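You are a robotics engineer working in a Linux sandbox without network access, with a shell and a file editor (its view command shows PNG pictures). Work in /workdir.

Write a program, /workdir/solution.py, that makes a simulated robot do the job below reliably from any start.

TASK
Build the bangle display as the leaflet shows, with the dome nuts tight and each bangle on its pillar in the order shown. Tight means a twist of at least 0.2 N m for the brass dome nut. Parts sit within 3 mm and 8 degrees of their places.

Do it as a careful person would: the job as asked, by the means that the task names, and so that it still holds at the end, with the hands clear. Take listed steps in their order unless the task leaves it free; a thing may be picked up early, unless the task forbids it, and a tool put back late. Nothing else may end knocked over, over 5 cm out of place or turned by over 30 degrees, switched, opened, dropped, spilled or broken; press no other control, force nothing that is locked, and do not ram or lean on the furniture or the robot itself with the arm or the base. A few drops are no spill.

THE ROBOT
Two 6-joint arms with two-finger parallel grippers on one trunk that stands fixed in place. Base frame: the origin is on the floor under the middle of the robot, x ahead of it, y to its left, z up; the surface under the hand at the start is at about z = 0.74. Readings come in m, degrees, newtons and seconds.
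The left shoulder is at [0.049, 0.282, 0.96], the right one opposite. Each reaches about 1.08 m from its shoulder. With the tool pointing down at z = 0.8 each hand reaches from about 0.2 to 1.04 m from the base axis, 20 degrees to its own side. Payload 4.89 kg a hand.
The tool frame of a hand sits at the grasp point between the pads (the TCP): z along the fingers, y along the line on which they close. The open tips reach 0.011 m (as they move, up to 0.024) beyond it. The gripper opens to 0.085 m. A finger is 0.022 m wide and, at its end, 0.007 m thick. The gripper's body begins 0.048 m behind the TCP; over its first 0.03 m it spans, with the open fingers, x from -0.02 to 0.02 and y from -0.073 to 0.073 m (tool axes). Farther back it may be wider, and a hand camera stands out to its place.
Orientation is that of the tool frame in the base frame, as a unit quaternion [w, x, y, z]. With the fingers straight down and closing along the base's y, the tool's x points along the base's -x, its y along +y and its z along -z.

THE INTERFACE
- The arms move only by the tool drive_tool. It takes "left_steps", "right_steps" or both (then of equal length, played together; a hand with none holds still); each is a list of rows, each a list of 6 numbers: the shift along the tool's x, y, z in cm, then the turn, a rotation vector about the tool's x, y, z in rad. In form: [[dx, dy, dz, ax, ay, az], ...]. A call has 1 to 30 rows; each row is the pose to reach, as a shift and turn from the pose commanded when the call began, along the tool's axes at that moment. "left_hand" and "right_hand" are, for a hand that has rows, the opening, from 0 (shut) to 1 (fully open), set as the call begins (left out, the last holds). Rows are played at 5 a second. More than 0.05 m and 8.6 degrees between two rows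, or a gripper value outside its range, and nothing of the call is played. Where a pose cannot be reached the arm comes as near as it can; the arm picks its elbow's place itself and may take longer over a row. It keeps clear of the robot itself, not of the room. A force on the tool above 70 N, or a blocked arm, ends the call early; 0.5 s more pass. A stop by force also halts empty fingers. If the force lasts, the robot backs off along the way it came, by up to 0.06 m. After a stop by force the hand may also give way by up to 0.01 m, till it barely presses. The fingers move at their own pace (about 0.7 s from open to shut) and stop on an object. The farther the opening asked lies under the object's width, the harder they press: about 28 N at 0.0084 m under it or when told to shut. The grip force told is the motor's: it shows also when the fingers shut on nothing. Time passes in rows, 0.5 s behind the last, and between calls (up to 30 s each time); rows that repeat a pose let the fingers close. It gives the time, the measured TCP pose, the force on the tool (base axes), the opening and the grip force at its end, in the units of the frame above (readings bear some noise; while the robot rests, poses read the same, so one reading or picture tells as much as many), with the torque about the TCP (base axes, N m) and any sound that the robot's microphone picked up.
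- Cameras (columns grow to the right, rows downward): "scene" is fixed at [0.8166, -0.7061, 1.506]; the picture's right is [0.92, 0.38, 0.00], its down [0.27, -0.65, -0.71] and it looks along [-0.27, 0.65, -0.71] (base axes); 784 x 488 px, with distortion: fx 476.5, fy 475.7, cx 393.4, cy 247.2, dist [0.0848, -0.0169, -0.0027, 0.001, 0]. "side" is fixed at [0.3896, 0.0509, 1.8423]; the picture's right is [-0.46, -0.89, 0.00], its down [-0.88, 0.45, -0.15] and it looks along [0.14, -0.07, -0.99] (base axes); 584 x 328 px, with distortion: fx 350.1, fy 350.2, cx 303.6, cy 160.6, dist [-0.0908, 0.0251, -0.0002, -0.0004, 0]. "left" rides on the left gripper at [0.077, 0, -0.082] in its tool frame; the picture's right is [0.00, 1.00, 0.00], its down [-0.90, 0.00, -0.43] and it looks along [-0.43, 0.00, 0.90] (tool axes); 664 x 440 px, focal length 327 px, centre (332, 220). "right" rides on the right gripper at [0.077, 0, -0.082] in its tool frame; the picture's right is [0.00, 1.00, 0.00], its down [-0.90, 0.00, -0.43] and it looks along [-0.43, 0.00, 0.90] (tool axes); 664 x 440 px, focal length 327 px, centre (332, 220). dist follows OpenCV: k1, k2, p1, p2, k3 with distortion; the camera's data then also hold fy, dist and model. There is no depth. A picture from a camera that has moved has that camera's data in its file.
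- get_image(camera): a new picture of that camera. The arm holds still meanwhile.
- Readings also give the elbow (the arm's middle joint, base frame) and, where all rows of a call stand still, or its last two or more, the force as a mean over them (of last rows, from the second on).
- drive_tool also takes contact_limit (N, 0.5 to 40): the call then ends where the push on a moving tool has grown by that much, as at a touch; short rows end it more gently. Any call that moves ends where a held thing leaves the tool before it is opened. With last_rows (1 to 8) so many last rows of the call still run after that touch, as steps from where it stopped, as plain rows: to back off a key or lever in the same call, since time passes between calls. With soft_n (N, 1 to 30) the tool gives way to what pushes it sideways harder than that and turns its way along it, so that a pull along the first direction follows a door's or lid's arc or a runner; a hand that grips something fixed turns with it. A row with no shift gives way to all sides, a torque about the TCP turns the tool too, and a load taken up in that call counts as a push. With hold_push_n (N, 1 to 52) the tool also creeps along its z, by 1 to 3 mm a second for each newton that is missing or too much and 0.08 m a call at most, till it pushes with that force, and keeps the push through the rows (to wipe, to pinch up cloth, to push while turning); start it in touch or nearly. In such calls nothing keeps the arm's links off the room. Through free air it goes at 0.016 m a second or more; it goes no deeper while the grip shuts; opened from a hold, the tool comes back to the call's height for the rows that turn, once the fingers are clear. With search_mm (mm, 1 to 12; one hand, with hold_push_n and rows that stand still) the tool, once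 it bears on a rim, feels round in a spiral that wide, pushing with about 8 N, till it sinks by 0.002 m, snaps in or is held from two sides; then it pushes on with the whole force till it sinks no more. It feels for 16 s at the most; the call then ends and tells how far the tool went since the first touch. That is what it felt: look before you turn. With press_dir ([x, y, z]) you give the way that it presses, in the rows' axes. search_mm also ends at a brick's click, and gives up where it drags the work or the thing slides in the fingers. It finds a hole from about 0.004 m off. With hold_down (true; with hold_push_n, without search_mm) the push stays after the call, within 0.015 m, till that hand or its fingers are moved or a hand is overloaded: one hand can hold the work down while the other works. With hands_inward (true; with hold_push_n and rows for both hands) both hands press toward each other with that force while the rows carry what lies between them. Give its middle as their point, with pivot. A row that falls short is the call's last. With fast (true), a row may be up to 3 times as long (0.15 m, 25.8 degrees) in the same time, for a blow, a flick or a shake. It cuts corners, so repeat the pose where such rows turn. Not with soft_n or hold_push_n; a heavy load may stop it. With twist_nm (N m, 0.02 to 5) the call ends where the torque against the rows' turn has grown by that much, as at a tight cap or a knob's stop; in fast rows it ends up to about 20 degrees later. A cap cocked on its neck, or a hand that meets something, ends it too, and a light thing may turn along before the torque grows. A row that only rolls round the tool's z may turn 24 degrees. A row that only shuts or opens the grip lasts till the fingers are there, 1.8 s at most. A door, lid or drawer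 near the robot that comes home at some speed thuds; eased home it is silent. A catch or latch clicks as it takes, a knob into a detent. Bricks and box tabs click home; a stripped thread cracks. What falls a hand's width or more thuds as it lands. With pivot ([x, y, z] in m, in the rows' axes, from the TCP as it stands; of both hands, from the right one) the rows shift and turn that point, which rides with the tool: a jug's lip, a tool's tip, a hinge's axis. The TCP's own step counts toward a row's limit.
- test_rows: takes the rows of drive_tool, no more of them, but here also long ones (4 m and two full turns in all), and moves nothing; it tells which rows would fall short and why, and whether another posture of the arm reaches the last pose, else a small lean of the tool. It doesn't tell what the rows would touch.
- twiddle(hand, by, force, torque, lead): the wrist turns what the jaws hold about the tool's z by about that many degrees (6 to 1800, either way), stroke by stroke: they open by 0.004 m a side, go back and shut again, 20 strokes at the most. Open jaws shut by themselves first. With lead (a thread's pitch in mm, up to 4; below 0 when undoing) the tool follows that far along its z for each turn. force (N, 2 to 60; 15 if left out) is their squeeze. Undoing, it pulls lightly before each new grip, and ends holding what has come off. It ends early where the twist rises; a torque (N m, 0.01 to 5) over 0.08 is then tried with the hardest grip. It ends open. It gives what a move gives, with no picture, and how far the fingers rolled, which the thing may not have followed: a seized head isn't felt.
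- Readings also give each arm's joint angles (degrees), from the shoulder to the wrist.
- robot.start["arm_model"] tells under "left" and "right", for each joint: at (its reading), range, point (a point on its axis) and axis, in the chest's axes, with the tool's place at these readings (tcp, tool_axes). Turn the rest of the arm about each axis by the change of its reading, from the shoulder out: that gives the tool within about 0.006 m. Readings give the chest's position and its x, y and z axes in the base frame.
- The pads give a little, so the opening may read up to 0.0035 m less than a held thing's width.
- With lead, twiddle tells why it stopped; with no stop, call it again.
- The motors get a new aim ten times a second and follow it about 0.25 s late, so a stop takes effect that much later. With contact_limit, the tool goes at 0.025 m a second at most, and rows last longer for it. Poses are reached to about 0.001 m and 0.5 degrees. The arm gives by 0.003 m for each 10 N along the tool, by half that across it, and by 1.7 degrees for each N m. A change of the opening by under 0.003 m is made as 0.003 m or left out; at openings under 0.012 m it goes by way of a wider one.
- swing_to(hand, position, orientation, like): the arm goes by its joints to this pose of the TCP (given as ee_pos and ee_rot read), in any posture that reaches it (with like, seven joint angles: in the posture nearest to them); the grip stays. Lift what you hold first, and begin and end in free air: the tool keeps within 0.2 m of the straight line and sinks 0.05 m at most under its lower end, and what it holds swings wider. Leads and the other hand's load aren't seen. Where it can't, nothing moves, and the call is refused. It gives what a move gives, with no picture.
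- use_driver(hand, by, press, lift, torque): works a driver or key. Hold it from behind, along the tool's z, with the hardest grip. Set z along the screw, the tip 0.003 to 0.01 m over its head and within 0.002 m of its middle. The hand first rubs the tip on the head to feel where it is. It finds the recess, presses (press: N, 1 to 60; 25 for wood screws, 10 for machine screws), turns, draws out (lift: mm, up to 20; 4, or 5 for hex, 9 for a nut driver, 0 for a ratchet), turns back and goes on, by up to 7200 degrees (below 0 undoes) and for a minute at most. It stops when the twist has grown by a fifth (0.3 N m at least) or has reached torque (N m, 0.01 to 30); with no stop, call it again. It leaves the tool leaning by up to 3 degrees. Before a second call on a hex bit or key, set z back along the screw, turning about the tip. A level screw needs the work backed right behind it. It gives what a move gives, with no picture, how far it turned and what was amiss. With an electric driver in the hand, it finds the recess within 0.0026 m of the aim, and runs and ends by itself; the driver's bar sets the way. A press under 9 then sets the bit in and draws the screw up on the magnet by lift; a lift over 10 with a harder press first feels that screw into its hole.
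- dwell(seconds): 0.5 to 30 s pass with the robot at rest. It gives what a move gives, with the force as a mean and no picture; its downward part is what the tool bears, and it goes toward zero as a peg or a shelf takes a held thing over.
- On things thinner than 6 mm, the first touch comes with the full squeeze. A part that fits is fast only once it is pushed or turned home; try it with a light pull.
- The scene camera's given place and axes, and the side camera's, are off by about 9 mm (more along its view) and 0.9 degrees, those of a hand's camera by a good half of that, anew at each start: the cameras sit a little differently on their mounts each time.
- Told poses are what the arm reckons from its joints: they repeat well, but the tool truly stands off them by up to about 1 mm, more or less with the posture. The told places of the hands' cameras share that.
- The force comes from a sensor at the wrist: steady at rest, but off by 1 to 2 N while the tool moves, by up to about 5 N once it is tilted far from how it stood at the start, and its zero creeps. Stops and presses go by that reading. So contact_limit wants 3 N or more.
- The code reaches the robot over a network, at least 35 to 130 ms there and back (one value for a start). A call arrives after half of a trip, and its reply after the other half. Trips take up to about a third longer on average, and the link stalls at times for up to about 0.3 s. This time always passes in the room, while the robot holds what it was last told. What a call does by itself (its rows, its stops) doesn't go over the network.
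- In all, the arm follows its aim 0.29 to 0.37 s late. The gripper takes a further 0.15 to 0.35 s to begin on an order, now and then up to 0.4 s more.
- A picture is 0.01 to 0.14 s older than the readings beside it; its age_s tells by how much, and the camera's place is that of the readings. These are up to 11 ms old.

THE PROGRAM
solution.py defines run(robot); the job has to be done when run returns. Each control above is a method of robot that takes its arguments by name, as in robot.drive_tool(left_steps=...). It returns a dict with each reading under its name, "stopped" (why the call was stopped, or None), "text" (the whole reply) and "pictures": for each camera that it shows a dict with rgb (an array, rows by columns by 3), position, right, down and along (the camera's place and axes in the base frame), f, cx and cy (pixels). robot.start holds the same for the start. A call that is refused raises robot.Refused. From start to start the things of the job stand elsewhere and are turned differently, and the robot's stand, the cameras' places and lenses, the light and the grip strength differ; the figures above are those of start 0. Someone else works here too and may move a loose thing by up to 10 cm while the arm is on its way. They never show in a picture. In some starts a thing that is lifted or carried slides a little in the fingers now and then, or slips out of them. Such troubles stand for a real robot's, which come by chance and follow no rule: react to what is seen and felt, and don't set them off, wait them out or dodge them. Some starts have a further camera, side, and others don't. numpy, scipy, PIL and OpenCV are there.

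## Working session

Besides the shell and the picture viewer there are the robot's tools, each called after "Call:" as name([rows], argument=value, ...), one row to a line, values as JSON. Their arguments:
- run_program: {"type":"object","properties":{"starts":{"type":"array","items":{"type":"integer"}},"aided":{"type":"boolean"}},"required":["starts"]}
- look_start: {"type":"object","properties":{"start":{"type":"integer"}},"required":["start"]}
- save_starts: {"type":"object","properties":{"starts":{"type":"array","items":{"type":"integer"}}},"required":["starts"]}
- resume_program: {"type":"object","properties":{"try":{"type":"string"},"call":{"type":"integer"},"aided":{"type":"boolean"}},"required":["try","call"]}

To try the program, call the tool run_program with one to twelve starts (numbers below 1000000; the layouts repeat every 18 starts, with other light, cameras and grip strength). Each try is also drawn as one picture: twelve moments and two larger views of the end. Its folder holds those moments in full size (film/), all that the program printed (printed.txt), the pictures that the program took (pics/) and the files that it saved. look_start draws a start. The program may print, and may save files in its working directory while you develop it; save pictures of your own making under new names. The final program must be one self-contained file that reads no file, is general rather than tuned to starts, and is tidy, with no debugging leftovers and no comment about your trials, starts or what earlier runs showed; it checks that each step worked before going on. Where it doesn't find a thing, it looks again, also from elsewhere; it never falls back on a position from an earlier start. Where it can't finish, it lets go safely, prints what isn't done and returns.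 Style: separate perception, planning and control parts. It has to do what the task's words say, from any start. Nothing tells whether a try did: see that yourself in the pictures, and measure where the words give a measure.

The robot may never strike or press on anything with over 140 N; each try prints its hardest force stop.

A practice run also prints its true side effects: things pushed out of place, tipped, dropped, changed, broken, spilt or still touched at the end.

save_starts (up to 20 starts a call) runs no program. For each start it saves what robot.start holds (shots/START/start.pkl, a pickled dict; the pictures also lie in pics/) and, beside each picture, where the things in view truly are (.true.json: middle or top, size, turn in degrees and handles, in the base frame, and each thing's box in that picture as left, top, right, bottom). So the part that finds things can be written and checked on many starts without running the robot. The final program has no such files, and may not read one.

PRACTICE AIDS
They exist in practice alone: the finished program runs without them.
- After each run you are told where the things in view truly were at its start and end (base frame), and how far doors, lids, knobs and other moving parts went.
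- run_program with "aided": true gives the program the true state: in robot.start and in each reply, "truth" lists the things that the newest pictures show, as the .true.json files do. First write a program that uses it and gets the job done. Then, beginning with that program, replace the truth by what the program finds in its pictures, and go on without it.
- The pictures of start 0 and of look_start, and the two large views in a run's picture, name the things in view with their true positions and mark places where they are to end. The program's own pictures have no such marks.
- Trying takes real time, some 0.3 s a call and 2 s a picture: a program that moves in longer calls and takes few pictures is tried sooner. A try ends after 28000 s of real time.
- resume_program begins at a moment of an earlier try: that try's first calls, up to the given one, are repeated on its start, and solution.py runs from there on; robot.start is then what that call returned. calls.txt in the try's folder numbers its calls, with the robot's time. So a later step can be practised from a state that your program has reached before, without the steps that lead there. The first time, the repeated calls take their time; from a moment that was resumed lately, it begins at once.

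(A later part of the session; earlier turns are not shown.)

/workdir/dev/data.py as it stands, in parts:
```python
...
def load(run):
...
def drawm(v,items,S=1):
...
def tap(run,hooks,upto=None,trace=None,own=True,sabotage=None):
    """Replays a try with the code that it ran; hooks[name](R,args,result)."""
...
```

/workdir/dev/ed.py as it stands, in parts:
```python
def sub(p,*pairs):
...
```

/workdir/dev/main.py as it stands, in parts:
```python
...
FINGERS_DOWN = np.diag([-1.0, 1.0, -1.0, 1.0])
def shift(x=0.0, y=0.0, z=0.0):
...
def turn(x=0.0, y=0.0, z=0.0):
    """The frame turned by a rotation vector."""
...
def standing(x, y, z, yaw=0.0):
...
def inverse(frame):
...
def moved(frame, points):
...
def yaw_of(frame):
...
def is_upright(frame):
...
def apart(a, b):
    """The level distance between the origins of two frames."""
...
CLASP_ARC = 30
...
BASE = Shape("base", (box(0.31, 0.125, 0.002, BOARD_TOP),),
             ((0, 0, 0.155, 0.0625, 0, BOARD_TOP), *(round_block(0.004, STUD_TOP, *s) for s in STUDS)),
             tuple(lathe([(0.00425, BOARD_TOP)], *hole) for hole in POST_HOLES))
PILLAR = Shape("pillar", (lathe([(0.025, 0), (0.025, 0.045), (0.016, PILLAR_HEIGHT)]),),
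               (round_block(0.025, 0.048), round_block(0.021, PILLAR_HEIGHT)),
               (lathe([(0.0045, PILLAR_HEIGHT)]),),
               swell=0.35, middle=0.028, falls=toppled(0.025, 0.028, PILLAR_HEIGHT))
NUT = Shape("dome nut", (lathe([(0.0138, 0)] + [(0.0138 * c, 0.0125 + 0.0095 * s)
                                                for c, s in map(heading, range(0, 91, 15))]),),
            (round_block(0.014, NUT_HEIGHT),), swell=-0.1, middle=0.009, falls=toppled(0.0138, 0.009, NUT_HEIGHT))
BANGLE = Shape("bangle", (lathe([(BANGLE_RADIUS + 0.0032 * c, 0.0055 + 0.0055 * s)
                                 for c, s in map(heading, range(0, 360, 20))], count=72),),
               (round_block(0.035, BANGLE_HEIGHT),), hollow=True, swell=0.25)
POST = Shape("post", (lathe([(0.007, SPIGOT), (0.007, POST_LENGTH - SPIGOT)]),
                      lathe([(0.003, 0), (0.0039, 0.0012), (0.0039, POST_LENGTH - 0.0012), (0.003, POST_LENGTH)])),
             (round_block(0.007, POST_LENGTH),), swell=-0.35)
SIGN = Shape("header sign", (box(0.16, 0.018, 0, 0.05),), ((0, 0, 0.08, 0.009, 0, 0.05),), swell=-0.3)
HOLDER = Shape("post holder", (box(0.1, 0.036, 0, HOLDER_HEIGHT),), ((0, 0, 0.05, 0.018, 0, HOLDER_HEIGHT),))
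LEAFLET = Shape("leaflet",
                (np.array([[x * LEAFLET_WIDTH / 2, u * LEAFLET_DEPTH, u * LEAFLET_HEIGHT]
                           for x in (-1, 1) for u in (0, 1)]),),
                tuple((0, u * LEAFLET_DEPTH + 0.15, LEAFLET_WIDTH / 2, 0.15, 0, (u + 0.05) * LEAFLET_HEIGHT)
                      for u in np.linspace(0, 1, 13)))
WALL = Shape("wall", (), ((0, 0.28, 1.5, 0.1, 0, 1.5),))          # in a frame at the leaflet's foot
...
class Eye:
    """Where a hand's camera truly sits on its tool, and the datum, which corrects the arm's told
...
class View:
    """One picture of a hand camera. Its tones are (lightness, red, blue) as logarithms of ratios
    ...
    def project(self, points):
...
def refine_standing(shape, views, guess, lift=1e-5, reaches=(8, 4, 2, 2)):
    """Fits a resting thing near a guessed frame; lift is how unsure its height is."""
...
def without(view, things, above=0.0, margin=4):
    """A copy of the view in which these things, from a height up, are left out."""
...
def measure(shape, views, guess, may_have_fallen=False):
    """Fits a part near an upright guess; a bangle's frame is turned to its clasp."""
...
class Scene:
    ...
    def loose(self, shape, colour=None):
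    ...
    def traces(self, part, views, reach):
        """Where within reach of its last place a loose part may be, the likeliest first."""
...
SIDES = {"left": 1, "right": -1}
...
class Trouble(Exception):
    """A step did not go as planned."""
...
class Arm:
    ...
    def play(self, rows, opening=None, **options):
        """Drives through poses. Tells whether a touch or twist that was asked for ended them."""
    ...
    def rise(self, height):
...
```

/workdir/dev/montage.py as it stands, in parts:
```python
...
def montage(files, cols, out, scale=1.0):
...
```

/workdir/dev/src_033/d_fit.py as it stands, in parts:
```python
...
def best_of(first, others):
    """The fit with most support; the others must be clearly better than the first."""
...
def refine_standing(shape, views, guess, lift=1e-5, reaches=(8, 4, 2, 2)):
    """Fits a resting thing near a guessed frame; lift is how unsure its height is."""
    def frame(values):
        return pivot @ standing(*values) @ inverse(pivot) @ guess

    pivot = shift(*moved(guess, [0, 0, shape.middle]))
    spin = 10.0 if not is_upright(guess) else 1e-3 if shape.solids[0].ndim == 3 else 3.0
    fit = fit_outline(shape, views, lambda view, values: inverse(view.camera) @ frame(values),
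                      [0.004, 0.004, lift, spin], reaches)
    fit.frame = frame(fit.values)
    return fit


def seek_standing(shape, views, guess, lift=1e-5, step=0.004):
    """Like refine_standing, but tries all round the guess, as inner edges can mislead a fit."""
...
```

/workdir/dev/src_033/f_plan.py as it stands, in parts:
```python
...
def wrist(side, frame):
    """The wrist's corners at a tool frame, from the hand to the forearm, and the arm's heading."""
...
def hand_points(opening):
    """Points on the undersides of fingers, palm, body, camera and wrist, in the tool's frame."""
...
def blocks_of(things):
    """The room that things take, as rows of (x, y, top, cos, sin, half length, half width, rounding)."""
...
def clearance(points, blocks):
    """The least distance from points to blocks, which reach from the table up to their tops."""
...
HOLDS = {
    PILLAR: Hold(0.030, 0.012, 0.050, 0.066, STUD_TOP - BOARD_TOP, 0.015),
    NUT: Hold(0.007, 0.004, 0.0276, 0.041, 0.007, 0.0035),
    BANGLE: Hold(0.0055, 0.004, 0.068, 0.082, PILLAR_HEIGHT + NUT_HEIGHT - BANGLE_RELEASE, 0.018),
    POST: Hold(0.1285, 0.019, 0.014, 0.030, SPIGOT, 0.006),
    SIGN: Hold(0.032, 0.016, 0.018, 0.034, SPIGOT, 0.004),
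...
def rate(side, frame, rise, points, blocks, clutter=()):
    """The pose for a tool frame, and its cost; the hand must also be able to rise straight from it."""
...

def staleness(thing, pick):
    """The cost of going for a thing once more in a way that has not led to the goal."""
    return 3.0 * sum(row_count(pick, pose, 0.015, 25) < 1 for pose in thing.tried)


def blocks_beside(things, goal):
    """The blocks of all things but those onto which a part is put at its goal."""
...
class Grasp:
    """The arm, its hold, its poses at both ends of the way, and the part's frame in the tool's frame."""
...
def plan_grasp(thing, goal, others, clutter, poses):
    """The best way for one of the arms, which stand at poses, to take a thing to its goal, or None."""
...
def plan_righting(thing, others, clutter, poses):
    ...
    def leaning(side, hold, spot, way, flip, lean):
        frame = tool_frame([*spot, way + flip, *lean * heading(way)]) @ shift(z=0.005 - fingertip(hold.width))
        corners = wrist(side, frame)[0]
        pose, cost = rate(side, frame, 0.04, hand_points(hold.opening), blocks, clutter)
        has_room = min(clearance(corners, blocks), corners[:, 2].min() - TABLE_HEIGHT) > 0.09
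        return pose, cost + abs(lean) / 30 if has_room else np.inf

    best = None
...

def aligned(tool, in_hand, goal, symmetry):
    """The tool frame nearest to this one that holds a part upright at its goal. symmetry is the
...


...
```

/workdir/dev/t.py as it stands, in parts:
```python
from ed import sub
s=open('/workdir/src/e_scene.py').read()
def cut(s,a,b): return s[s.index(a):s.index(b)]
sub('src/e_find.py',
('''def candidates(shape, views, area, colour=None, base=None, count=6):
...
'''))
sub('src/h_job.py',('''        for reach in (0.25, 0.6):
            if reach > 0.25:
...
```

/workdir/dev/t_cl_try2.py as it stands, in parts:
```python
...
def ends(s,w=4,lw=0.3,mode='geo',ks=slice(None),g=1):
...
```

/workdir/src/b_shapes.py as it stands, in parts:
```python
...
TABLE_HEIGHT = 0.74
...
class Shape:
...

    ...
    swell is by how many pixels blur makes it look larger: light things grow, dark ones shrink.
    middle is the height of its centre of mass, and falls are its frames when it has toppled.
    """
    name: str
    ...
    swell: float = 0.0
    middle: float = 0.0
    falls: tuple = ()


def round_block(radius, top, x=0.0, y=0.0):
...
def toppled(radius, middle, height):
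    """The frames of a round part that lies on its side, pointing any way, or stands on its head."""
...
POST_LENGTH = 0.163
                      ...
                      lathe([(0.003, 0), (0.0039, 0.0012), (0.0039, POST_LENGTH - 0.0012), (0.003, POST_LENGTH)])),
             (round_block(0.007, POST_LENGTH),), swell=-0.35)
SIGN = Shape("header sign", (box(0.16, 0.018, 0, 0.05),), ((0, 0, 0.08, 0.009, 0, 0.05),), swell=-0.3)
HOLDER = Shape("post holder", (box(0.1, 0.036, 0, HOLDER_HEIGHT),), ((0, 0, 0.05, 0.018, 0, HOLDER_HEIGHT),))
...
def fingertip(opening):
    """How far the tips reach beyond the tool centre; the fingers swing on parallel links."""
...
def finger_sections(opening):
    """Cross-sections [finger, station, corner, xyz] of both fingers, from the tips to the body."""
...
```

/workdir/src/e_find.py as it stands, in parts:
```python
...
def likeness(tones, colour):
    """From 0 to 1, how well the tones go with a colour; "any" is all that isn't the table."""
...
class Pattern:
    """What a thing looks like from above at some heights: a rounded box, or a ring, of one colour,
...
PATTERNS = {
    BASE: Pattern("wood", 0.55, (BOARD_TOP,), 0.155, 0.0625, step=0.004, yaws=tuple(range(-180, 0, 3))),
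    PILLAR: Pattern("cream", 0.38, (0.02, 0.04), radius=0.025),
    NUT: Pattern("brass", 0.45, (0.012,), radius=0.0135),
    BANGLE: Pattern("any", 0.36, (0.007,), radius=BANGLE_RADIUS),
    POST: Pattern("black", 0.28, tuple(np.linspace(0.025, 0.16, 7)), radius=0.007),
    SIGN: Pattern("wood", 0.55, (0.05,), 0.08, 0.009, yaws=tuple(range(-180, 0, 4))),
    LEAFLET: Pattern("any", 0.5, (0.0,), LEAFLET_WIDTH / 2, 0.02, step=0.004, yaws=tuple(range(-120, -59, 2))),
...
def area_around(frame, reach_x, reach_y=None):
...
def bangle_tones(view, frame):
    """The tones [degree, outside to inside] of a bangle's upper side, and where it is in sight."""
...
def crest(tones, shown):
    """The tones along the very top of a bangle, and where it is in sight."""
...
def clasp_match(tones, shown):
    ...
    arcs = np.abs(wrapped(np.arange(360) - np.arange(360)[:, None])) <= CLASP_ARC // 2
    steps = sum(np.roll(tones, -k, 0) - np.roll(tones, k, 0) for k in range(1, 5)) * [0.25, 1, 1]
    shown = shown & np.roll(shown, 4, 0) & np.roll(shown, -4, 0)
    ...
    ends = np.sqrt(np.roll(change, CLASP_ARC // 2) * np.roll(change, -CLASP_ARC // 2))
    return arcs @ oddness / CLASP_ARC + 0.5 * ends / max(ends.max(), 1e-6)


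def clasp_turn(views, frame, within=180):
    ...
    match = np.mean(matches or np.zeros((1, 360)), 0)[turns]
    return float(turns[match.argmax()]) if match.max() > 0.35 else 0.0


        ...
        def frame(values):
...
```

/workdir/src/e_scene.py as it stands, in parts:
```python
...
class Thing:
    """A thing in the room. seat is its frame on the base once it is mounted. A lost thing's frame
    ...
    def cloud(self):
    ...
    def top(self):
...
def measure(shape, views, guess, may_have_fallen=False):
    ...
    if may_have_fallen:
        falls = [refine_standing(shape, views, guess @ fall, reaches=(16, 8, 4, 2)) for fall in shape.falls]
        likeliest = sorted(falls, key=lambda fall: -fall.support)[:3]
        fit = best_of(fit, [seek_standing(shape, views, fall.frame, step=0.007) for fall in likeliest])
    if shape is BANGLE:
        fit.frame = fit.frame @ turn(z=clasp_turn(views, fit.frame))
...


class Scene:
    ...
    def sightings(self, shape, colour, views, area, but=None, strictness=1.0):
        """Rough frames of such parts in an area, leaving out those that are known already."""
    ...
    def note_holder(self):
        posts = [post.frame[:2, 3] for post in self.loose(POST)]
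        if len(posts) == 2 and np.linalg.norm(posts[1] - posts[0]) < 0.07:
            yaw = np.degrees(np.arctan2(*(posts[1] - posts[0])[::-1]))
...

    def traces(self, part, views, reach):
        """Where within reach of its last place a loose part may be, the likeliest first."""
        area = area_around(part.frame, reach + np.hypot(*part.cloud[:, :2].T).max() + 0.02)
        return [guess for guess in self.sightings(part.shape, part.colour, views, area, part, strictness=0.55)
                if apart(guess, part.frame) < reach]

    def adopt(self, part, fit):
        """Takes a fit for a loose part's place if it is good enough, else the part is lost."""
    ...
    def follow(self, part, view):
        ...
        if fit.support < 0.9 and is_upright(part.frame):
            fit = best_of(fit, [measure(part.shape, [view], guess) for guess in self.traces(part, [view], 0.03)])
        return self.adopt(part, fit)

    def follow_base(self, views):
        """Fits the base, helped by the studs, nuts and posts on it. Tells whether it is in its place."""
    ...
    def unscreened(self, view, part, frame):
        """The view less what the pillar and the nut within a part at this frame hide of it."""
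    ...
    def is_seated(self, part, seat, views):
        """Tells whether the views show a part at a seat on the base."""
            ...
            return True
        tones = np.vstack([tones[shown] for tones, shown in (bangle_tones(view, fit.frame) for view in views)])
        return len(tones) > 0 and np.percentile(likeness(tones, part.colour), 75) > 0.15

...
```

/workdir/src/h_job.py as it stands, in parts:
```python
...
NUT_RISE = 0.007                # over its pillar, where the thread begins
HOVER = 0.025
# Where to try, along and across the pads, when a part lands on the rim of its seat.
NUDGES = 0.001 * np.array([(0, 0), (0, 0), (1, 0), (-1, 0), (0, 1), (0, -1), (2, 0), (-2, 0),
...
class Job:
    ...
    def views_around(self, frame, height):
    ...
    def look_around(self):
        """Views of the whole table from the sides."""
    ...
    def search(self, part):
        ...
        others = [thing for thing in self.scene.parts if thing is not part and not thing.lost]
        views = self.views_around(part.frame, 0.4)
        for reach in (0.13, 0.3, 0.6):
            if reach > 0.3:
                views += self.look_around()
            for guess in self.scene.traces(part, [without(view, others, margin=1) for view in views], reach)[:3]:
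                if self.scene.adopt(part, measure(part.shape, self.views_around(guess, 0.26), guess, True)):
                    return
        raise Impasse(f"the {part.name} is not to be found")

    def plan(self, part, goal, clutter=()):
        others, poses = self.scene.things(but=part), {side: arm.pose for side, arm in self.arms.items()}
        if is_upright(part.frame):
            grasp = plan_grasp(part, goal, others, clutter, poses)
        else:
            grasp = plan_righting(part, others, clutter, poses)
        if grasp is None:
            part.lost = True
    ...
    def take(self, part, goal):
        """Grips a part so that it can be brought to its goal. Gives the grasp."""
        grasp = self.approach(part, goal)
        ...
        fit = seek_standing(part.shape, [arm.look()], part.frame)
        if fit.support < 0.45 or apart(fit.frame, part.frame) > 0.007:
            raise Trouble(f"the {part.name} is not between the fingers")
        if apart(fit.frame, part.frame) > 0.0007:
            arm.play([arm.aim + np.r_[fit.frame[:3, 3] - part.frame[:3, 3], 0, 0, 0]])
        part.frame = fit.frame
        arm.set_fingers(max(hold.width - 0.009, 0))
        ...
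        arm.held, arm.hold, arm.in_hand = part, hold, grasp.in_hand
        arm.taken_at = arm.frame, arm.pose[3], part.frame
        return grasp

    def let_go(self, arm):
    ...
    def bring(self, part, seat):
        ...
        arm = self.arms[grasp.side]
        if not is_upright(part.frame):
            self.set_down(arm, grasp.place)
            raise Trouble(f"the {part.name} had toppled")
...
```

```bash
cd /workdir/dev && python3 - <<'E'
import ed
ed.sub('src/e_find.py',('* [0.25, 1, 1]','* [0.3, 1, 1]'),
 ('return arcs @ oddness / CLASP_ARC + 0.5 * ends / max(ends.max(), 1e-6)','return 0.6 * arcs @ oddness / CLASP_ARC + 0.7 * ends / max(ends.max(), 1e-6)'),
 ('match.max() > 0.35','match.max() > 0.5'))
ed.sub('src/e_scene.py',("""        tones = np.vstack([tones[shown] for tones, shown in (bangle_tones(view, fit.frame) for view in views)])
""","""        tones = np.vstack([top[shown] for top, shown in (crest(*bangle_tones(view, fit.frame)) for view in views)])
"""))
E
cat > plain.py <<'E'
"""Pictures of a plain run, with the eye of a logged run on the same start."""
from data import *
import json,contextlib
def pics(run):
    out=[]
    for f in sorted(glob.glob(f'/workdir/runs/{run}/pics/*.json'),key=lambda f:int(os.path.basename(f).split('_')[0])):
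        n,side=os.path.basename(f)[:-5].split('_')
        if side in SIDES and int(n)>0: out.append((int(n),side,json.load(open(f)),f[:-5]+'.png'))
    return out
def pic(p): return dict(p[2],rgb=cv2.imread(p[3])[...,::-1])
def job_at(run,stop):
    box={}
    def h(R,a,r):
        box['job']=a[0]
        if stop(a): raise wrap.Done
    with contextlib.redirect_stdout(io.StringIO()): M,R=tap(run,{'Job.mount':h},own=True)
    return box['job'],M
def convert(job):
    """The scene and eyes in the current code's classes."""
    sh={s.name:s for s in (BASE,PILLAR,NUT,BANGLE,POST,SIGN,HOLDER,LEAFLET,WALL)}
    cv=lambda t:Thing(sh[t.shape.name],t.frame,t.colour,t.seat,t.lost)
    S=Scene(); S.base=cv(job.scene.base); S.parts=[cv(p) for p in job.scene.parts]; S.fixtures={sh[k.name]:cv(t) for k,t in job.scene.fixtures.items()}
    eyes={}
    for s,a in job.arms.items(): eyes[s]=Eye(); eyes[s].mount,eyes[s].datum=a.eye.mount,a.eye.datum
    return S,eyes
E
cat > t_seat.py <<'E'
from plain import *
ims=[]
for st,col in (('101','silver'),('102','silver'),('111','red')):
    job,M=job_at('034_start'+st,lambda a:a[1].colour==col); S,eyes=convert(job)
    part=[p for p in S.parts if p.colour==col][0]; seat=part.seat; part.seat=None
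    P=pics('033_start'+st)
    hi=[k for k,p in enumerate(P) if k>120 and abs(p[2]['position'][2]-1.0)<0.003 and abs(P[k+1][2]['position'][2]-1.0)<0.003 and abs(P[k+2][2]['position'][2]-1.0)<0.003] if 0 else None
    zs=np.array([p[2]['position'][2] for p in P]); k=[k for k in range(100,len(P)-3) if np.ptp(zs[k:k+3])<0.012 and zs[k]>0.985][0]
    print(st,[(p[0],round(p[2]['position'][2],3)) for p in P[k-2:k+4]])
    for ks in ([k-1],[k,k+1,k+2]):
        views=[View(pic(P[j]),eyes[P[j][1]],0.082) for j in ks]
        S.follow_base(views)
        goal=S.base.frame@seat; vs=[S.unscreened(v,part,goal) for v in views]
        fit=refine_standing(BANGLE,vs,goal,lift=0.001)
        tones=np.vstack([t[s] for t,s in (crest(*bangle_tones(v,fit.frame)) for v in vs)])
        print('  ',round(fit.support,2),fit.seen,fit.values*1000,np.percentile(likeness(tones,col),75),np.median(tones,0),S.is_seated(part,seat,views))
        c=vs[0].project(goal[:3,3][None])[0]; im=drawm(vs[0],[(BANGLE,fit.frame)],4); x,y=int(c[0]*4),int(c[1]*4); ims.append(im[y-250:y+250,x-260:x+260])
montage(ims[::2]+ims[1::2],3,'/tmp/v.png')
E
python3 t_seat.py
```

```text
101 [(505, 0.887), (508, 0.976), (512, 1.0), (514, 1.0), (516, 1.0), (519, 0.931)]
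   0.53 123 [ 0.01 -0.73  0.18 -0.  ] 0.89774096 [-0.11  0.06  0.13] False
   0.71 361 [ 0.01 -0.75  0.64  0.  ] 0.91772705 [-0.21  0.07  0.12] True
102 [(512, 0.888), (515, 0.977), (520, 0.999), (522, 0.998), (524, 0.999), (526, 0.929)]
   0.55 127 [ 0.34  0.23 -0.03  0.  ] 0.9524584 [-0.07  0.06  0.12] True
   0.69 375 [ 0.64  0.3  -0.53 -0.  ] 0.9131018 [-0.22  0.06  0.12] True
111 [(537, 0.884), (540, 0.975), (546, 0.999), (548, 1.0), (551, 0.999), (553, 0.929)]
   0.52 120 [ 2.29 -0.9  -0.61 -0.  ] 0.920238 [-1.4   1.05  0.05] False
   0.78 353 [ 0.63  0.3   0.3  -0.  ] 0.7327113 [-1.32  1.01  0.07] True
```

View /tmp/v.png

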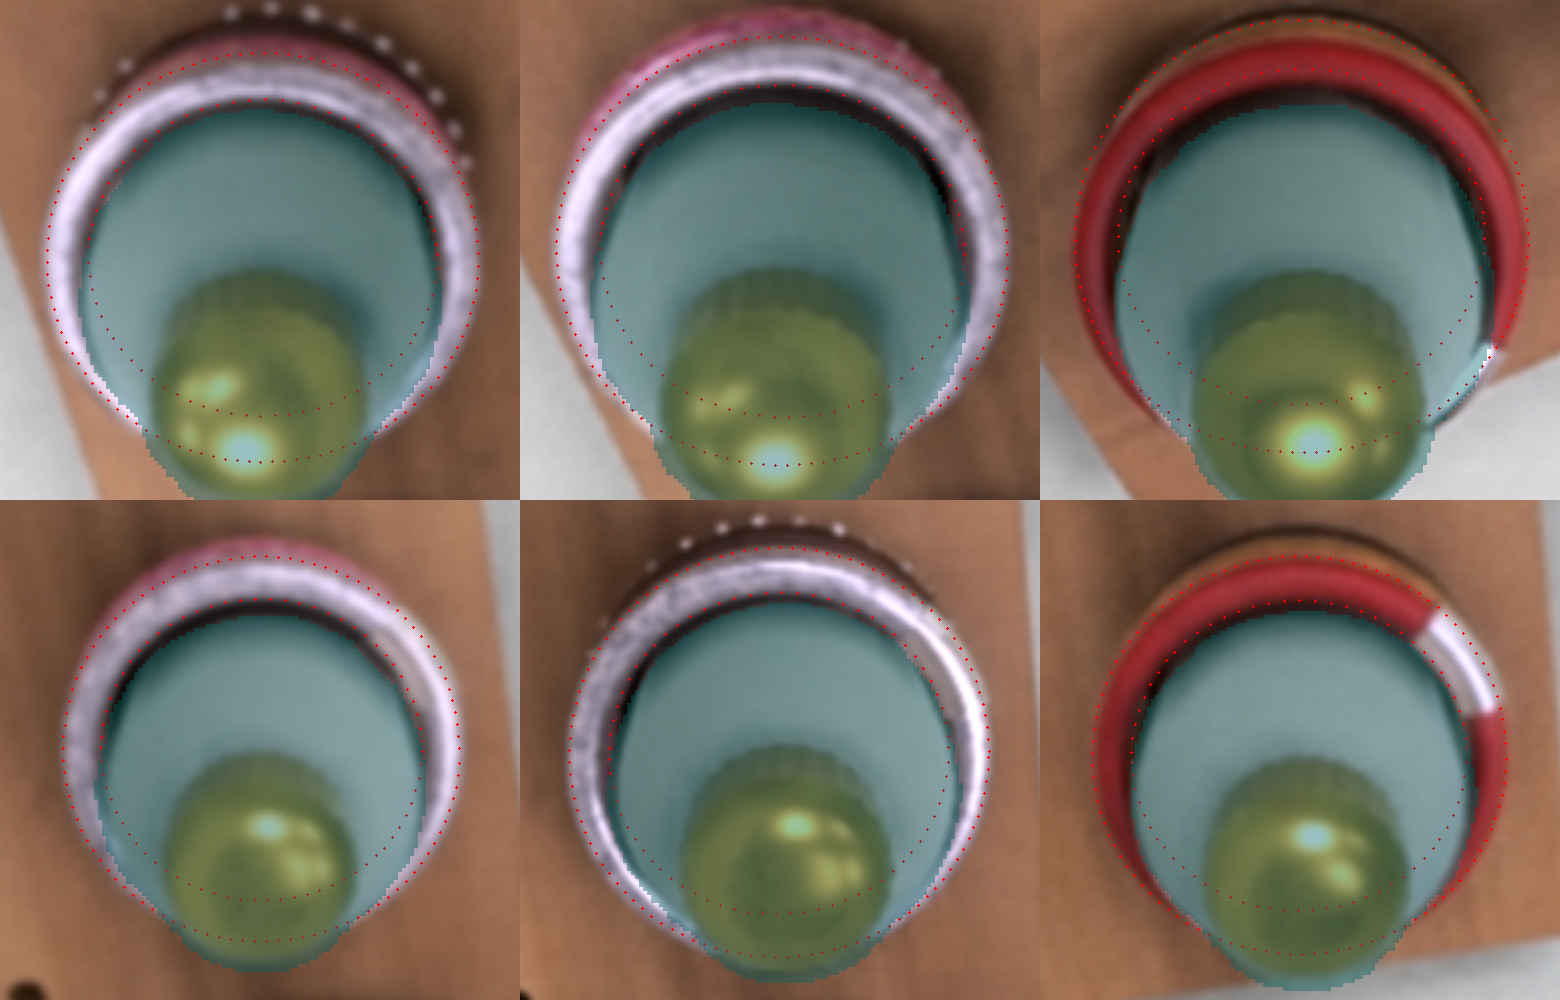

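```bash
cd /workdir/dev && cat > t_post.py <<'E'
from plain import *
job,M=job_at('034_start104',lambda a:a[1].shape.name=='bangle' and a[1].colour=='purple'); S,eyes=convert(job)
pickle.dump(([ (t.shape.name,t.frame,t.colour,t.seat) for t in [S.base,*S.parts,*S.fixtures.values()]],{s:(e.mount,e.datum) for s,e in eyes.items()}),open('post104.pkl','wb'))
E
python3 t_post.py; cat > t_post2.py <<'E'
from plain import *
T,EY=pickle.load(open('post104.pkl','rb'))
sh={s.name:s for s in (BASE,PILLAR,NUT,BANGLE,POST,SIGN,HOLDER,LEAFLET,WALL)}
T=[Thing(sh[n],f,c,s) for n,f,c,s in T]
S=Scene(); S.base=T[0]; S.parts=T[1:19]; S.fixtures={t.shape:t for t in T[19:]}
eyes={}
for s,(m,d) in EY.items(): eyes[s]=Eye(); eyes[s].mount,eyes[s].datum=m,d
P=[p for p in pics('033_start104') if p[0]>563]
V=[View(pic(p),eyes[p[1]],0.085) for p in P]
part=max(S.loose(POST),key=lambda p:p.frame[1,3])
if __name__=='__main__':
    print([(p[0],p[1][0],round(p[2]['position'][2],2)) for p in P])
    print(part.frame[:3,3])
    others=[t for t in S.parts if t is not part]
    for dx in (0,-0.03):
      part.frame=shift(dx)@part.frame; part.lost=True
      for reach in (0.13,0.3):
        G=S.traces(part,[without(v,others,margin=1) for v in V[:3]],reach); print(reach,[g[:3,3] for g in G])
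        G=S.traces(part,V[:3],reach); print(' unmasked',[g[:3,3] for g in G])
    ims=[]
    for k in (3,6):
        f=measure(POST,V[k:k+3],standing(0.774,-0.09,0.746),True); print(f.support,f.seen,f.frame[:3,3])
    montage([drawm(without(v,others,margin=1),[(POST,standing(0.774,-0.09,0.746))]) for v in V[:6]],3,'/tmp/v.png',0.8)
E
python3 t_post2.py
```

```text
[(570, 'l', 1.14), (572, 'l', 1.14), (574, 'l', 1.14), (577, 'r', 1.0), (579, 'r', 1.02), (581, 'r', 1.0), (585, 'l', 1.0), (587, 'l', 1.0), (589, 'l', 1.0), (592, 'r', 1.0), (594, 'r', 1.0), (596, 'r', 1.0), (598, 'r', 1.0), (600, 'r', 1.02), (602, 'r', 1.0), (605, 'l', 1.0), (608, 'l', 1.0), (610, 'l', 1.0), (613, 'r', 1.0), (615, 'r', 1.0), (617, 'r', 1.0), (620, 'l', 1.16), (622, 'l', 1.16), (624, 'l', 1.16), (626, 'l', 1.16), (629, 'r', 1.16), (631, 'r', 1.16), (633, 'r', 1.16), (635, 'r', 1.15), (638, 'r', 1.0), (640, 'r', 1.04), (642, 'r', 1.0), (645, 'l', 1.0), (647, 'l', 1.0), (649, 'l', 1.0), (652, 'r', 1.0), (654, 'r', 1.0), (656, 'r', 1.0)]
[ 0.8  -0.09  0.75]
0.13 [array([ 0.77, -0.08,  0.75]), array([ 0.72, -0.08,  0.75])]
 unmasked [array([ 0.77, -0.08,  0.75]), array([ 0.84, -0.18,  0.75]), array([ 0.72, -0.08,  0.75]), array([ 0.81, -0.19,  0.75])]
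0.3 [array([ 0.77, -0.08,  0.75]), array([0.72, 0.11, 0.75]), array([ 0.72, -0.08,  0.75]), array([0.72, 0.14, 0.75]), array([0.72, 0.06, 0.75])]
 unmasked [array([ 0.77, -0.08,  0.75]), array([ 0.84, -0.18,  0.75]), array([0.72, 0.11, 0.75]), array([0.72, 0.14, 0.75]), array([ 0.72, -0.08,  0.75])]
0.13 [array([ 0.77, -0.08,  0.75]), array([ 0.72, -0.08,  0.75])]
 unmasked [array([ 0.77, -0.08,  0.75]), array([ 0.84, -0.18,  0.75]), array([ 0.72, -0.08,  0.75]), array([ 0.81, -0.19,  0.75])]
0.3 [array([ 0.77, -0.08,  0.75]), array([0.72, 0.11, 0.75]), array([ 0.72, -0.08,  0.75]), array([0.72, 0.14, 0.75]), array([0.72, 0.06, 0.75])]
 unmasked [array([ 0.77, -0.08,  0.75]), array([ 0.84, -0.18,  0.75]), array([0.72, 0.11, 0.75]), array([0.72, 0.14, 0.75]), array([ 0.72, -0.08,  0.75])]
0.5033557046979866 298 [ 0.77 -0.09  0.75]
0.5789473684210527 190 [ 0.77 -0.08  0.75]
```

View /tmp/v.png

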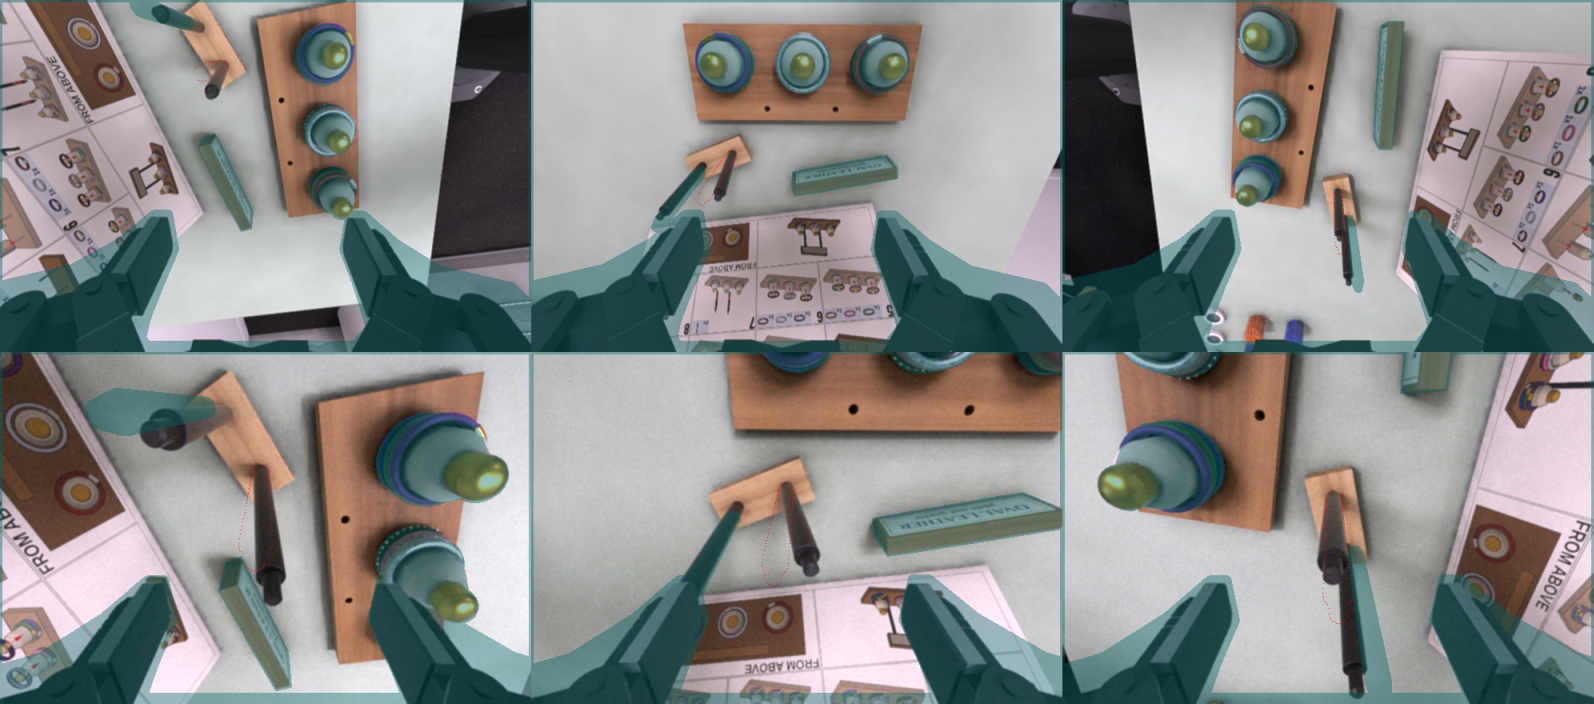

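```bash
cd /workdir/runs && for d in 01[5-9]_* 020_* 029_* 031_* 033_* 034_*; do grep -h -i -E "slipped|slid" $d/printed.txt | sed "s/^/$d /"; done; ls -d 01[5-9]_* 020_* 029_* 031_* 033_* 034_* | wc -l; cd ../dev; cat slides.py; cat t_mc.py
```

```text
016_start0 the dome nut slipped out of the fingers
017_start13 Trying again: the dome nut slipped out of the fingers.
029_start40 Trying again: the dome nut slipped out of the fingers.
029_start44 Trying again: the pillar slipped out of the fingers.
031_start48 Trying again: the pillar slipped out of the fingers.
031_start58 Trying again: the pillar slipped out of the fingers.
031_start58 Trying again: the header sign slipped out of the fingers.
031_start62 Trying again: the pillar slipped out of the fingers.
033_start103 Trying again: the pillar slipped out of the fingers.
033_start104 Trying again: the post slipped out of the fingers.
033_start107 Trying again: the pillar slipped out of the fingers.
64
import re,sys,glob
import numpy as np
for f in sorted(glob.glob(f'/workdir/runs/{sys.argv[1]}*/trace.txt')):
    cur=''; k=0; out=[]
    for l in open(f):
        if '=== mount' in l: cur=re.search(r'mount (.*?) \[',l)[1]; k+=1; j=0
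        if 'inhand' in l:
            j+=1
            v=np.array(re.search(r'\[(.*)\]',l)[1].split(),float)
            if np.abs(v[:3]).max()>2.6 or abs(v[-1])>2: out.append(f'  {l.split()[0]} #{k} {cur} look{j} {l.split()[4]} {v}')
    print(f.split('/')[-2]); print('\n'.join(out))
from data import *
import sys
D=sum([pickle.load(open(f'follow_{k}.pkl','rb')) for k in 'abc'],[])
A=dict(SH,**{'post holder':HOLDER,'leaflet':LEAFLET,'wall':WALL})
D=[d for d in D if d['shape'] in('pillar','dome nut') and d['ok']]
rng=np.random.default_rng(int(sys.argv[2])); mode=sys.argv[1]; bad=[]; N=0; weak=0
poses={s:parking(s) for s in SIDES}
while N<int(sys.argv[3]):
    d=D[rng.integers(len(D))]; sh=SH[d['shape']]; others=[Thing(A[a],b,c,e) for a,b,c,e in d['things']]
    k=sum(o.shape is sh and o.seat is not None for o in others)
    goal=d['base']@standing(*STUDS[k],BOARD_TOP+(sh is NUT)*(PILLAR_HEIGHT+NUT_RISE))
    if mode=='moved':
        F=shift(*rng.uniform(0.04,0.1)*heading(rng.uniform(0,360)))@d['after']; gap=0.012
    else:
        u=rng.uniform(0.3,1); xy=d['after'][:2,3]*(1-u)+goal[:2,3]*u+rng.normal(0,0.06,2)
        z=floor_heights(xy[None,None],d['base'])[0,0]
        F=shift(*xy,z)@turn(z=rng.uniform(0,360))@(sh.falls[0] if mode=='lying' else np.eye(4)); gap=0.001
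    t=Thing(sh,F); c=moved(F,t.cloud)+[0,0,0.002]
    bl=blocks_of(others)
    if c[:,2].min()>0.755:
        if len(set(floor_heights(c[None,:,:2],d['base'])[0]))>1: continue
        bl=bl[bl[:,2]>0.77]
    c[:,2]=np.minimum(c[:,2],c[:,2].min()+0.001)
    if clearance(c,bl)<gap or F[0,3]<0.41: continue
    N+=1
    g=plan_righting(t,others,(),poses) if mode=='lying' else plan_grasp(t,goal,others,(),poses)
    near=min(others,key=lambda o:clearance(c,blocks_of([o])) if not(o.shape is BASE and c[0,2]>0.755) else 1)
    if g is None: bad.append((sh.name,d['run'][9:],np.round(F[:3,3],3).tolist(),near.name,round(float(clearance(c,bl))*1000)))
    elif g.cost>40: weak+=1
print(mode,N,'none',len(bad),'lay aside',weak)
for b in bad[:25]: print('  ',*b)
```

```bash
cd /workdir/dev && python3 - <<'E'
import ed
ed.sub('src/b_shapes.py',
('''    middle is the height of its centre of mass, and falls are its frames when it has toppled.
''','''    middle is the height of its centre of mass, sway is about how far it may lean where it rests,
    and falls are its frames when it has toppled.
'''),
('''    middle: float = 0.0
''','''    middle: float = 0.0
    sway: float = 0.001
'''),
('''             (round_block(0.007, POST_LENGTH),), swell=-0.35)
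''','''             (round_block(0.007, POST_LENGTH),), swell=-0.35, middle=POST_LENGTH / 2, sway=3.0,
             falls=(np.eye(4), *toppled(0.007, POST_LENGTH / 2, POST_LENGTH)[:9]))
FALLEN_POST = replace(POST, name="fallen post")
'''))
ed.sub('src/d_fit.py',
('return pivot @ standing(*values) @ inverse(pivot) @ guess','return pivot @ standing(*values[:4]) @ turn(*values[4:]) @ inverse(pivot) @ guess'),
('[0.004, 0.004, lift, spin], reaches)','[0.004, 0.004, lift, spin, shape.sway, shape.sway], reaches)'))
ed.sub('src/e_find.py',
('''    SIGN: Pattern(''','''    FALLEN_POST: Pattern("black", 0.4, (0.007, 0.018), 0.06, radius=0.007, yaws=tuple(range(0, 180, 4))),
    SIGN: Pattern('''))
ed.sub('src/e_scene.py',
('''        falls = [refine_standing(shape, views, guess @ fall, reaches=(16, 8, 4, 2)) for fall in shape.falls]
        likeliest = sorted(falls, key=lambda fall: -fall.support)[:3]
        fit = best_of(fit, [seek_standing(shape, views, fall.frame, step=0.007) for fall in likeliest])
''','''        lift = 0.01 if shape is POST else 1e-5
        falls = [refine_standing(shape, views, guess @ fall, lift, (16, 8, 4, 2)) for fall in shape.falls]
        likeliest = sorted(falls, key=lambda fall: -fall.support)[:3]
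        fit = best_of(fit, [seek_standing(shape, views, fall.frame, lift, 0.007) for fall in likeliest])
'''),
('''        posts = [post.frame[:2, 3] for post in self.loose(POST)]
''','''        posts = [post.frame[:2, 3] for post in self.loose(POST) if is_upright(post.frame)]
'''),
('''    def traces(self, part, views, reach):
        """Where within reach of its last place a loose part may be, the likeliest first."""
        area = area_around(part.frame, reach + np.hypot(*part.cloud[:, :2].T).max() + 0.02)
        return [guess for guess in self.sightings(part.shape, part.colour, views, area, part, strictness=0.55)
                if apart(guess, part.frame) < reach]
''','''    def traces(self, part, shape, views, reach):
        """Where within reach of its last place a loose part may show as a shape, the likeliest first."""
        area = area_around(part.frame, reach + PATTERNS[shape].half_length + PATTERNS[shape].radius + 0.02)
        return [guess for guess in self.sightings(shape, part.colour, views, area, part, strictness=0.55)
                if apart(guess, part.frame) < reach]
'''),
('''            fit = best_of(fit, [measure(part.shape, [view], guess) for guess in self.traces(part, [view], 0.03)])
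''','''            guesses = self.traces(part, part.shape, [view], 0.03)
            fit = best_of(fit, [measure(part.shape, [view], guess) for guess in guesses])
'''))
ed.sub('src/f_plan.py',
('''def staleness(thing, pick):''','''def rate_leaning(side, frame, rise, points, blocks, clutter=()):
    """Like rate, for a hand that leans so far that its wrist may come near things too."""
    pose, cost = rate(side, frame, rise, points, blocks, clutter)
    corners = wrist(side, frame)[0]
    has_room = min(clearance(corners, blocks), corners[:, 2].min() - TABLE_HEIGHT) > 0.09
    return pose, cost + np.hypot(*pose[4:]) / 30 if has_room else np.inf


def staleness(thing, pick):'''),
('''        corners = wrist(side, frame)[0]
        pose, cost = rate(side, frame, 0.04, hand_points(hold.opening), blocks, clutter)
        has_room = min(clearance(corners, blocks), corners[:, 2].min() - TABLE_HEIGHT) > 0.09
        return pose, cost + abs(lean) / 30 if has_room else np.inf
''','''        return rate_leaning(side, frame, 0.04, hand_points(hold.opening), blocks, clutter)
'''),
('''def aligned(tool''','''def plan_raising(post, goal, others, clutter, poses):
    """The best way to take a fallen post straight to its goal, either end up, or None. The hand
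    leans one way as it takes the post, by the corners of its tips, and the other way as it sets it."""
    at_pick, at_place, best = blocks_of(others), blocks_beside(others, goal), None
    ends = (np.eye(4), shift(z=POST_LENGTH) @ turn(x=180))
    for side, height, tilt in itertools.product(poses, (0.125, 0.105, 0.085), (-60, -45, -30, 30, 45, 60)):
        hold = replace(HOLDS[POST], height=height, opening=0.024)
        points = hand_points(hold.opening)
        grip = (shift(z=height) @ FINGERS_DOWN @ shift(0.005 * np.sign(tilt)) @ turn(y=tilt)
                @ shift(-0.011 * np.sign(tilt), 0, -fingertip(hold.width)))
        picks = [rate_leaning(side, post.frame @ end @ turn(z=spin) @ grip, 0.04, points, at_pick, clutter)
                 for end in ends for spin in (0, 180)]
        places = [rate_leaning(side, goal @ turn(z=spin) @ grip, hold.entry + 0.01, points, at_place)
                  for spin in range(0, 360, 15)]
        for (pick, pick_cost), (place, place_cost) in itertools.product(picks, places):
            cost = pick_cost + place_cost + staleness(post, pick) + abs(pick[3] - place[3]) / 100 - 30 * height
            cost += np.linalg.norm(poses[side][:2] - pick[:2]) > 0.1
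            if cost < (best.cost if best else np.inf):
                best = Grasp(side, hold, pick, place, inverse(grip), cost)
    return best


def aligned(tool'''))
ed.sub('src/h_job.py',
('''        views = self.views_around(part.frame, 0.4)
        for reach in (0.13, 0.3, 0.6):
            if reach > 0.3:
                views += self.look_around()
            for guess in self.scene.traces(part, [without(view, others, margin=1) for view in views], reach)[:3]:
                if self.scene.adopt(part, measure(part.shape, self.views_around(guess, 0.26), guess, True)):
                    return
''','''        views = self.views_around(part.frame, 0.4)
        for reach in (0.13, 0.3, 0.6):
            if reach > 0.3:
                views += self.look_around()
            rest = [without(view, others, margin=1) for view in views]
            for shape in (POST, FALLEN_POST) if part.shape is POST else (part.shape,):
                for guess in self.scene.traces(part, shape, rest, reach)[:3]:
                    if self.scene.adopt(part, measure(part.shape, self.views_around(guess, 0.26), guess, True)):
                        return
'''),
('''            grasp = plan_grasp(part, goal, others, clutter, poses)
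        else:''','''            grasp = plan_grasp(part, goal, others, clutter, poses)
        elif part.shape is POST:
            grasp = plan_raising(part, goal, others, clutter, poses)
        else:'''),
('''        """Grips a part so that it can be brought to its goal. Gives the grasp."""''','''        """Grips a part so that it can be brought to its goal, and lifts it clear. Gives the grasp."""'''),
('''        if fit.support < 0.45 or apart(fit.frame, part.frame) > 0.007:
            raise Trouble(f"the {part.name} is not between the fingers")
        if apart(fit.frame, part.frame) > 0.0007:
            arm.play([arm.aim + np.r_[fit.frame[:3, 3] - part.frame[:3, 3], 0, 0, 0]])
''','''        miss = moved(fit.frame @ inverse(part.frame), grasp.pick[:3]) - grasp.pick[:3]
        if fit.support < 0.45 or np.linalg.norm(miss) > 0.007:
            raise Trouble(f"the {part.name} is not between the fingers")
        if np.linalg.norm(miss) > 0.0007:
            arm.play([arm.aim + np.r_[miss[:2], 0, 0, 0, 0]])
'''),
('''        arm.taken_at = arm.frame, arm.pose[3], part.frame
''','''        arm.taken_at = arm.frame, arm.pose[3], part.frame
        arm.rise(LIFT)
'''),
('''        if not is_upright(part.frame):
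            self.set_down''','''        if not is_upright(part.frame) and part.shape is not POST:
            self.set_down'''),
('''HOVER = 0.025
''','''LIFT = 0.045
HOVER = 0.025
'''))
E
cat > t_post3.py <<'E'
from t_post2 import *
others=[t for t in S.parts if t is not part]
for sh in (POST,FALLEN_POST):
    G=S.traces(part,sh,[without(v,others,margin=1) for v in V[:3]],0.3); print(sh.name,[np.r_[g[:3,3]*1000,yaw_of(g)] for g in G])
g=S.traces(part,POST,[without(v,others,margin=1) for v in V[:3]],0.13)[0]
ims=[]
for k in (3,12,29):
    f=measure(POST,V[k:k+3],g,True); print(f.support,f.seen,moved(f.frame,[0,0,0.0815])*1000,f.frame[:3,3]*1000,np.degrees(f.frame[:2,2]))
    for j in range(3):
        f1=measure(POST,[V[k+j]],f.frame); print('   ',f1.support,f1.seen,moved(f1.frame,[0,0,0.0815])*1000,np.degrees(f1.frame[:2,2]))
        if k==3: ims.append(drawm(V[k+j],[(POST,f.frame)]))
montage(ims,3,'/tmp/v.png',0.8)
# check the grip's corner
for tilt in (-60,-30,30,60):
    grip=(shift(z=0.1) @ FINGERS_DOWN @ shift(0.005 * np.sign(tilt)) @ turn(y=tilt)@ shift(-0.011 * np.sign(tilt), 0, -fingertip(0.014)))
    print(tilt,grip[:3,2],moved(grip,finger_sections(0.014)[0,0,:2])*1000)
E
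python3 t_post3.py
```

```text
post [array([770.45, -75.46, 746.  ,   0.  ]), array([724.45, 106.54, 746.  ,   0.  ]), array([722.45, -83.46, 746.  ,   0.  ]), array([724.45, 138.54, 746.  ,   0.  ]), array([724.45,  64.54, 746.  ,   0.  ])]
fallen post [array([ 816.45, -231.46,  740.  ,  108.  ]), array([726.45, 100.54, 740.  ,  88.  ]), array([724.45, -59.46, 740.  ,  88.  ]), array([724.45,  40.54, 740.  ,  88.  ])]
0.7542662116040956 293 [772.18 -80.88 827.94] [774.35 -90.64 747.05] [-1.52  6.86]
    0.9834710743801653 121 [772.24 -80.74 827.94] [-1.57  6.75]
    0.9176470588235294 85 [771.29 -81.16 827.94] [-1.81  6.79]
    0.898876404494382 89 [770.72 -80.47 827.94] [-1.99  7.1 ]
0.48484848484848486 297 [770.19 -76.68 827.5 ] [768.68 -76.6  746.01] [ 1.06 -0.05]
    0.4528301886792453 106 [770.67 -75.84 827.5 ] [1.59 1.56]
    0.6210526315789474 95 [769.13 -76.61 827.5 ] [ 3.41 -0.27]
    0.5405405405405406 111 [769.94 -76.33 827.5 ] [ 1.93 -2.35]
0.5088967971530249 281 [775.48 -76.98 827.5 ] [776.  -77.4 746. ] [-0.36  0.3 ]
    0.6495726495726496 117 [775.32 -83.94 827.5 ] [0.41 4.61]
    0.5903614457831325 83 [774.52 -77.16 827.5 ] [2.7  0.06]
    0.6039603960396039 101 [771.92 -78.42 827.5 ] [-0.41 -1.05]
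-60 [ 0.87  0.   -0.5 ] [[  5.    -7.   100.  ]
 [ -6.    -7.    80.95]]
-30 [ 0.5   0.   -0.87] [[  5.    -7.   100.  ]
 [-14.05  -7.    89.  ]]
30 [-0.5   0.   -0.87] [[ 14.05  -7.    89.  ]
 [ -5.    -7.   100.  ]]
60 [-0.87  0.   -0.5 ] [[  6.    -7.    80.95]
 [ -5.    -7.   100.  ]]
```

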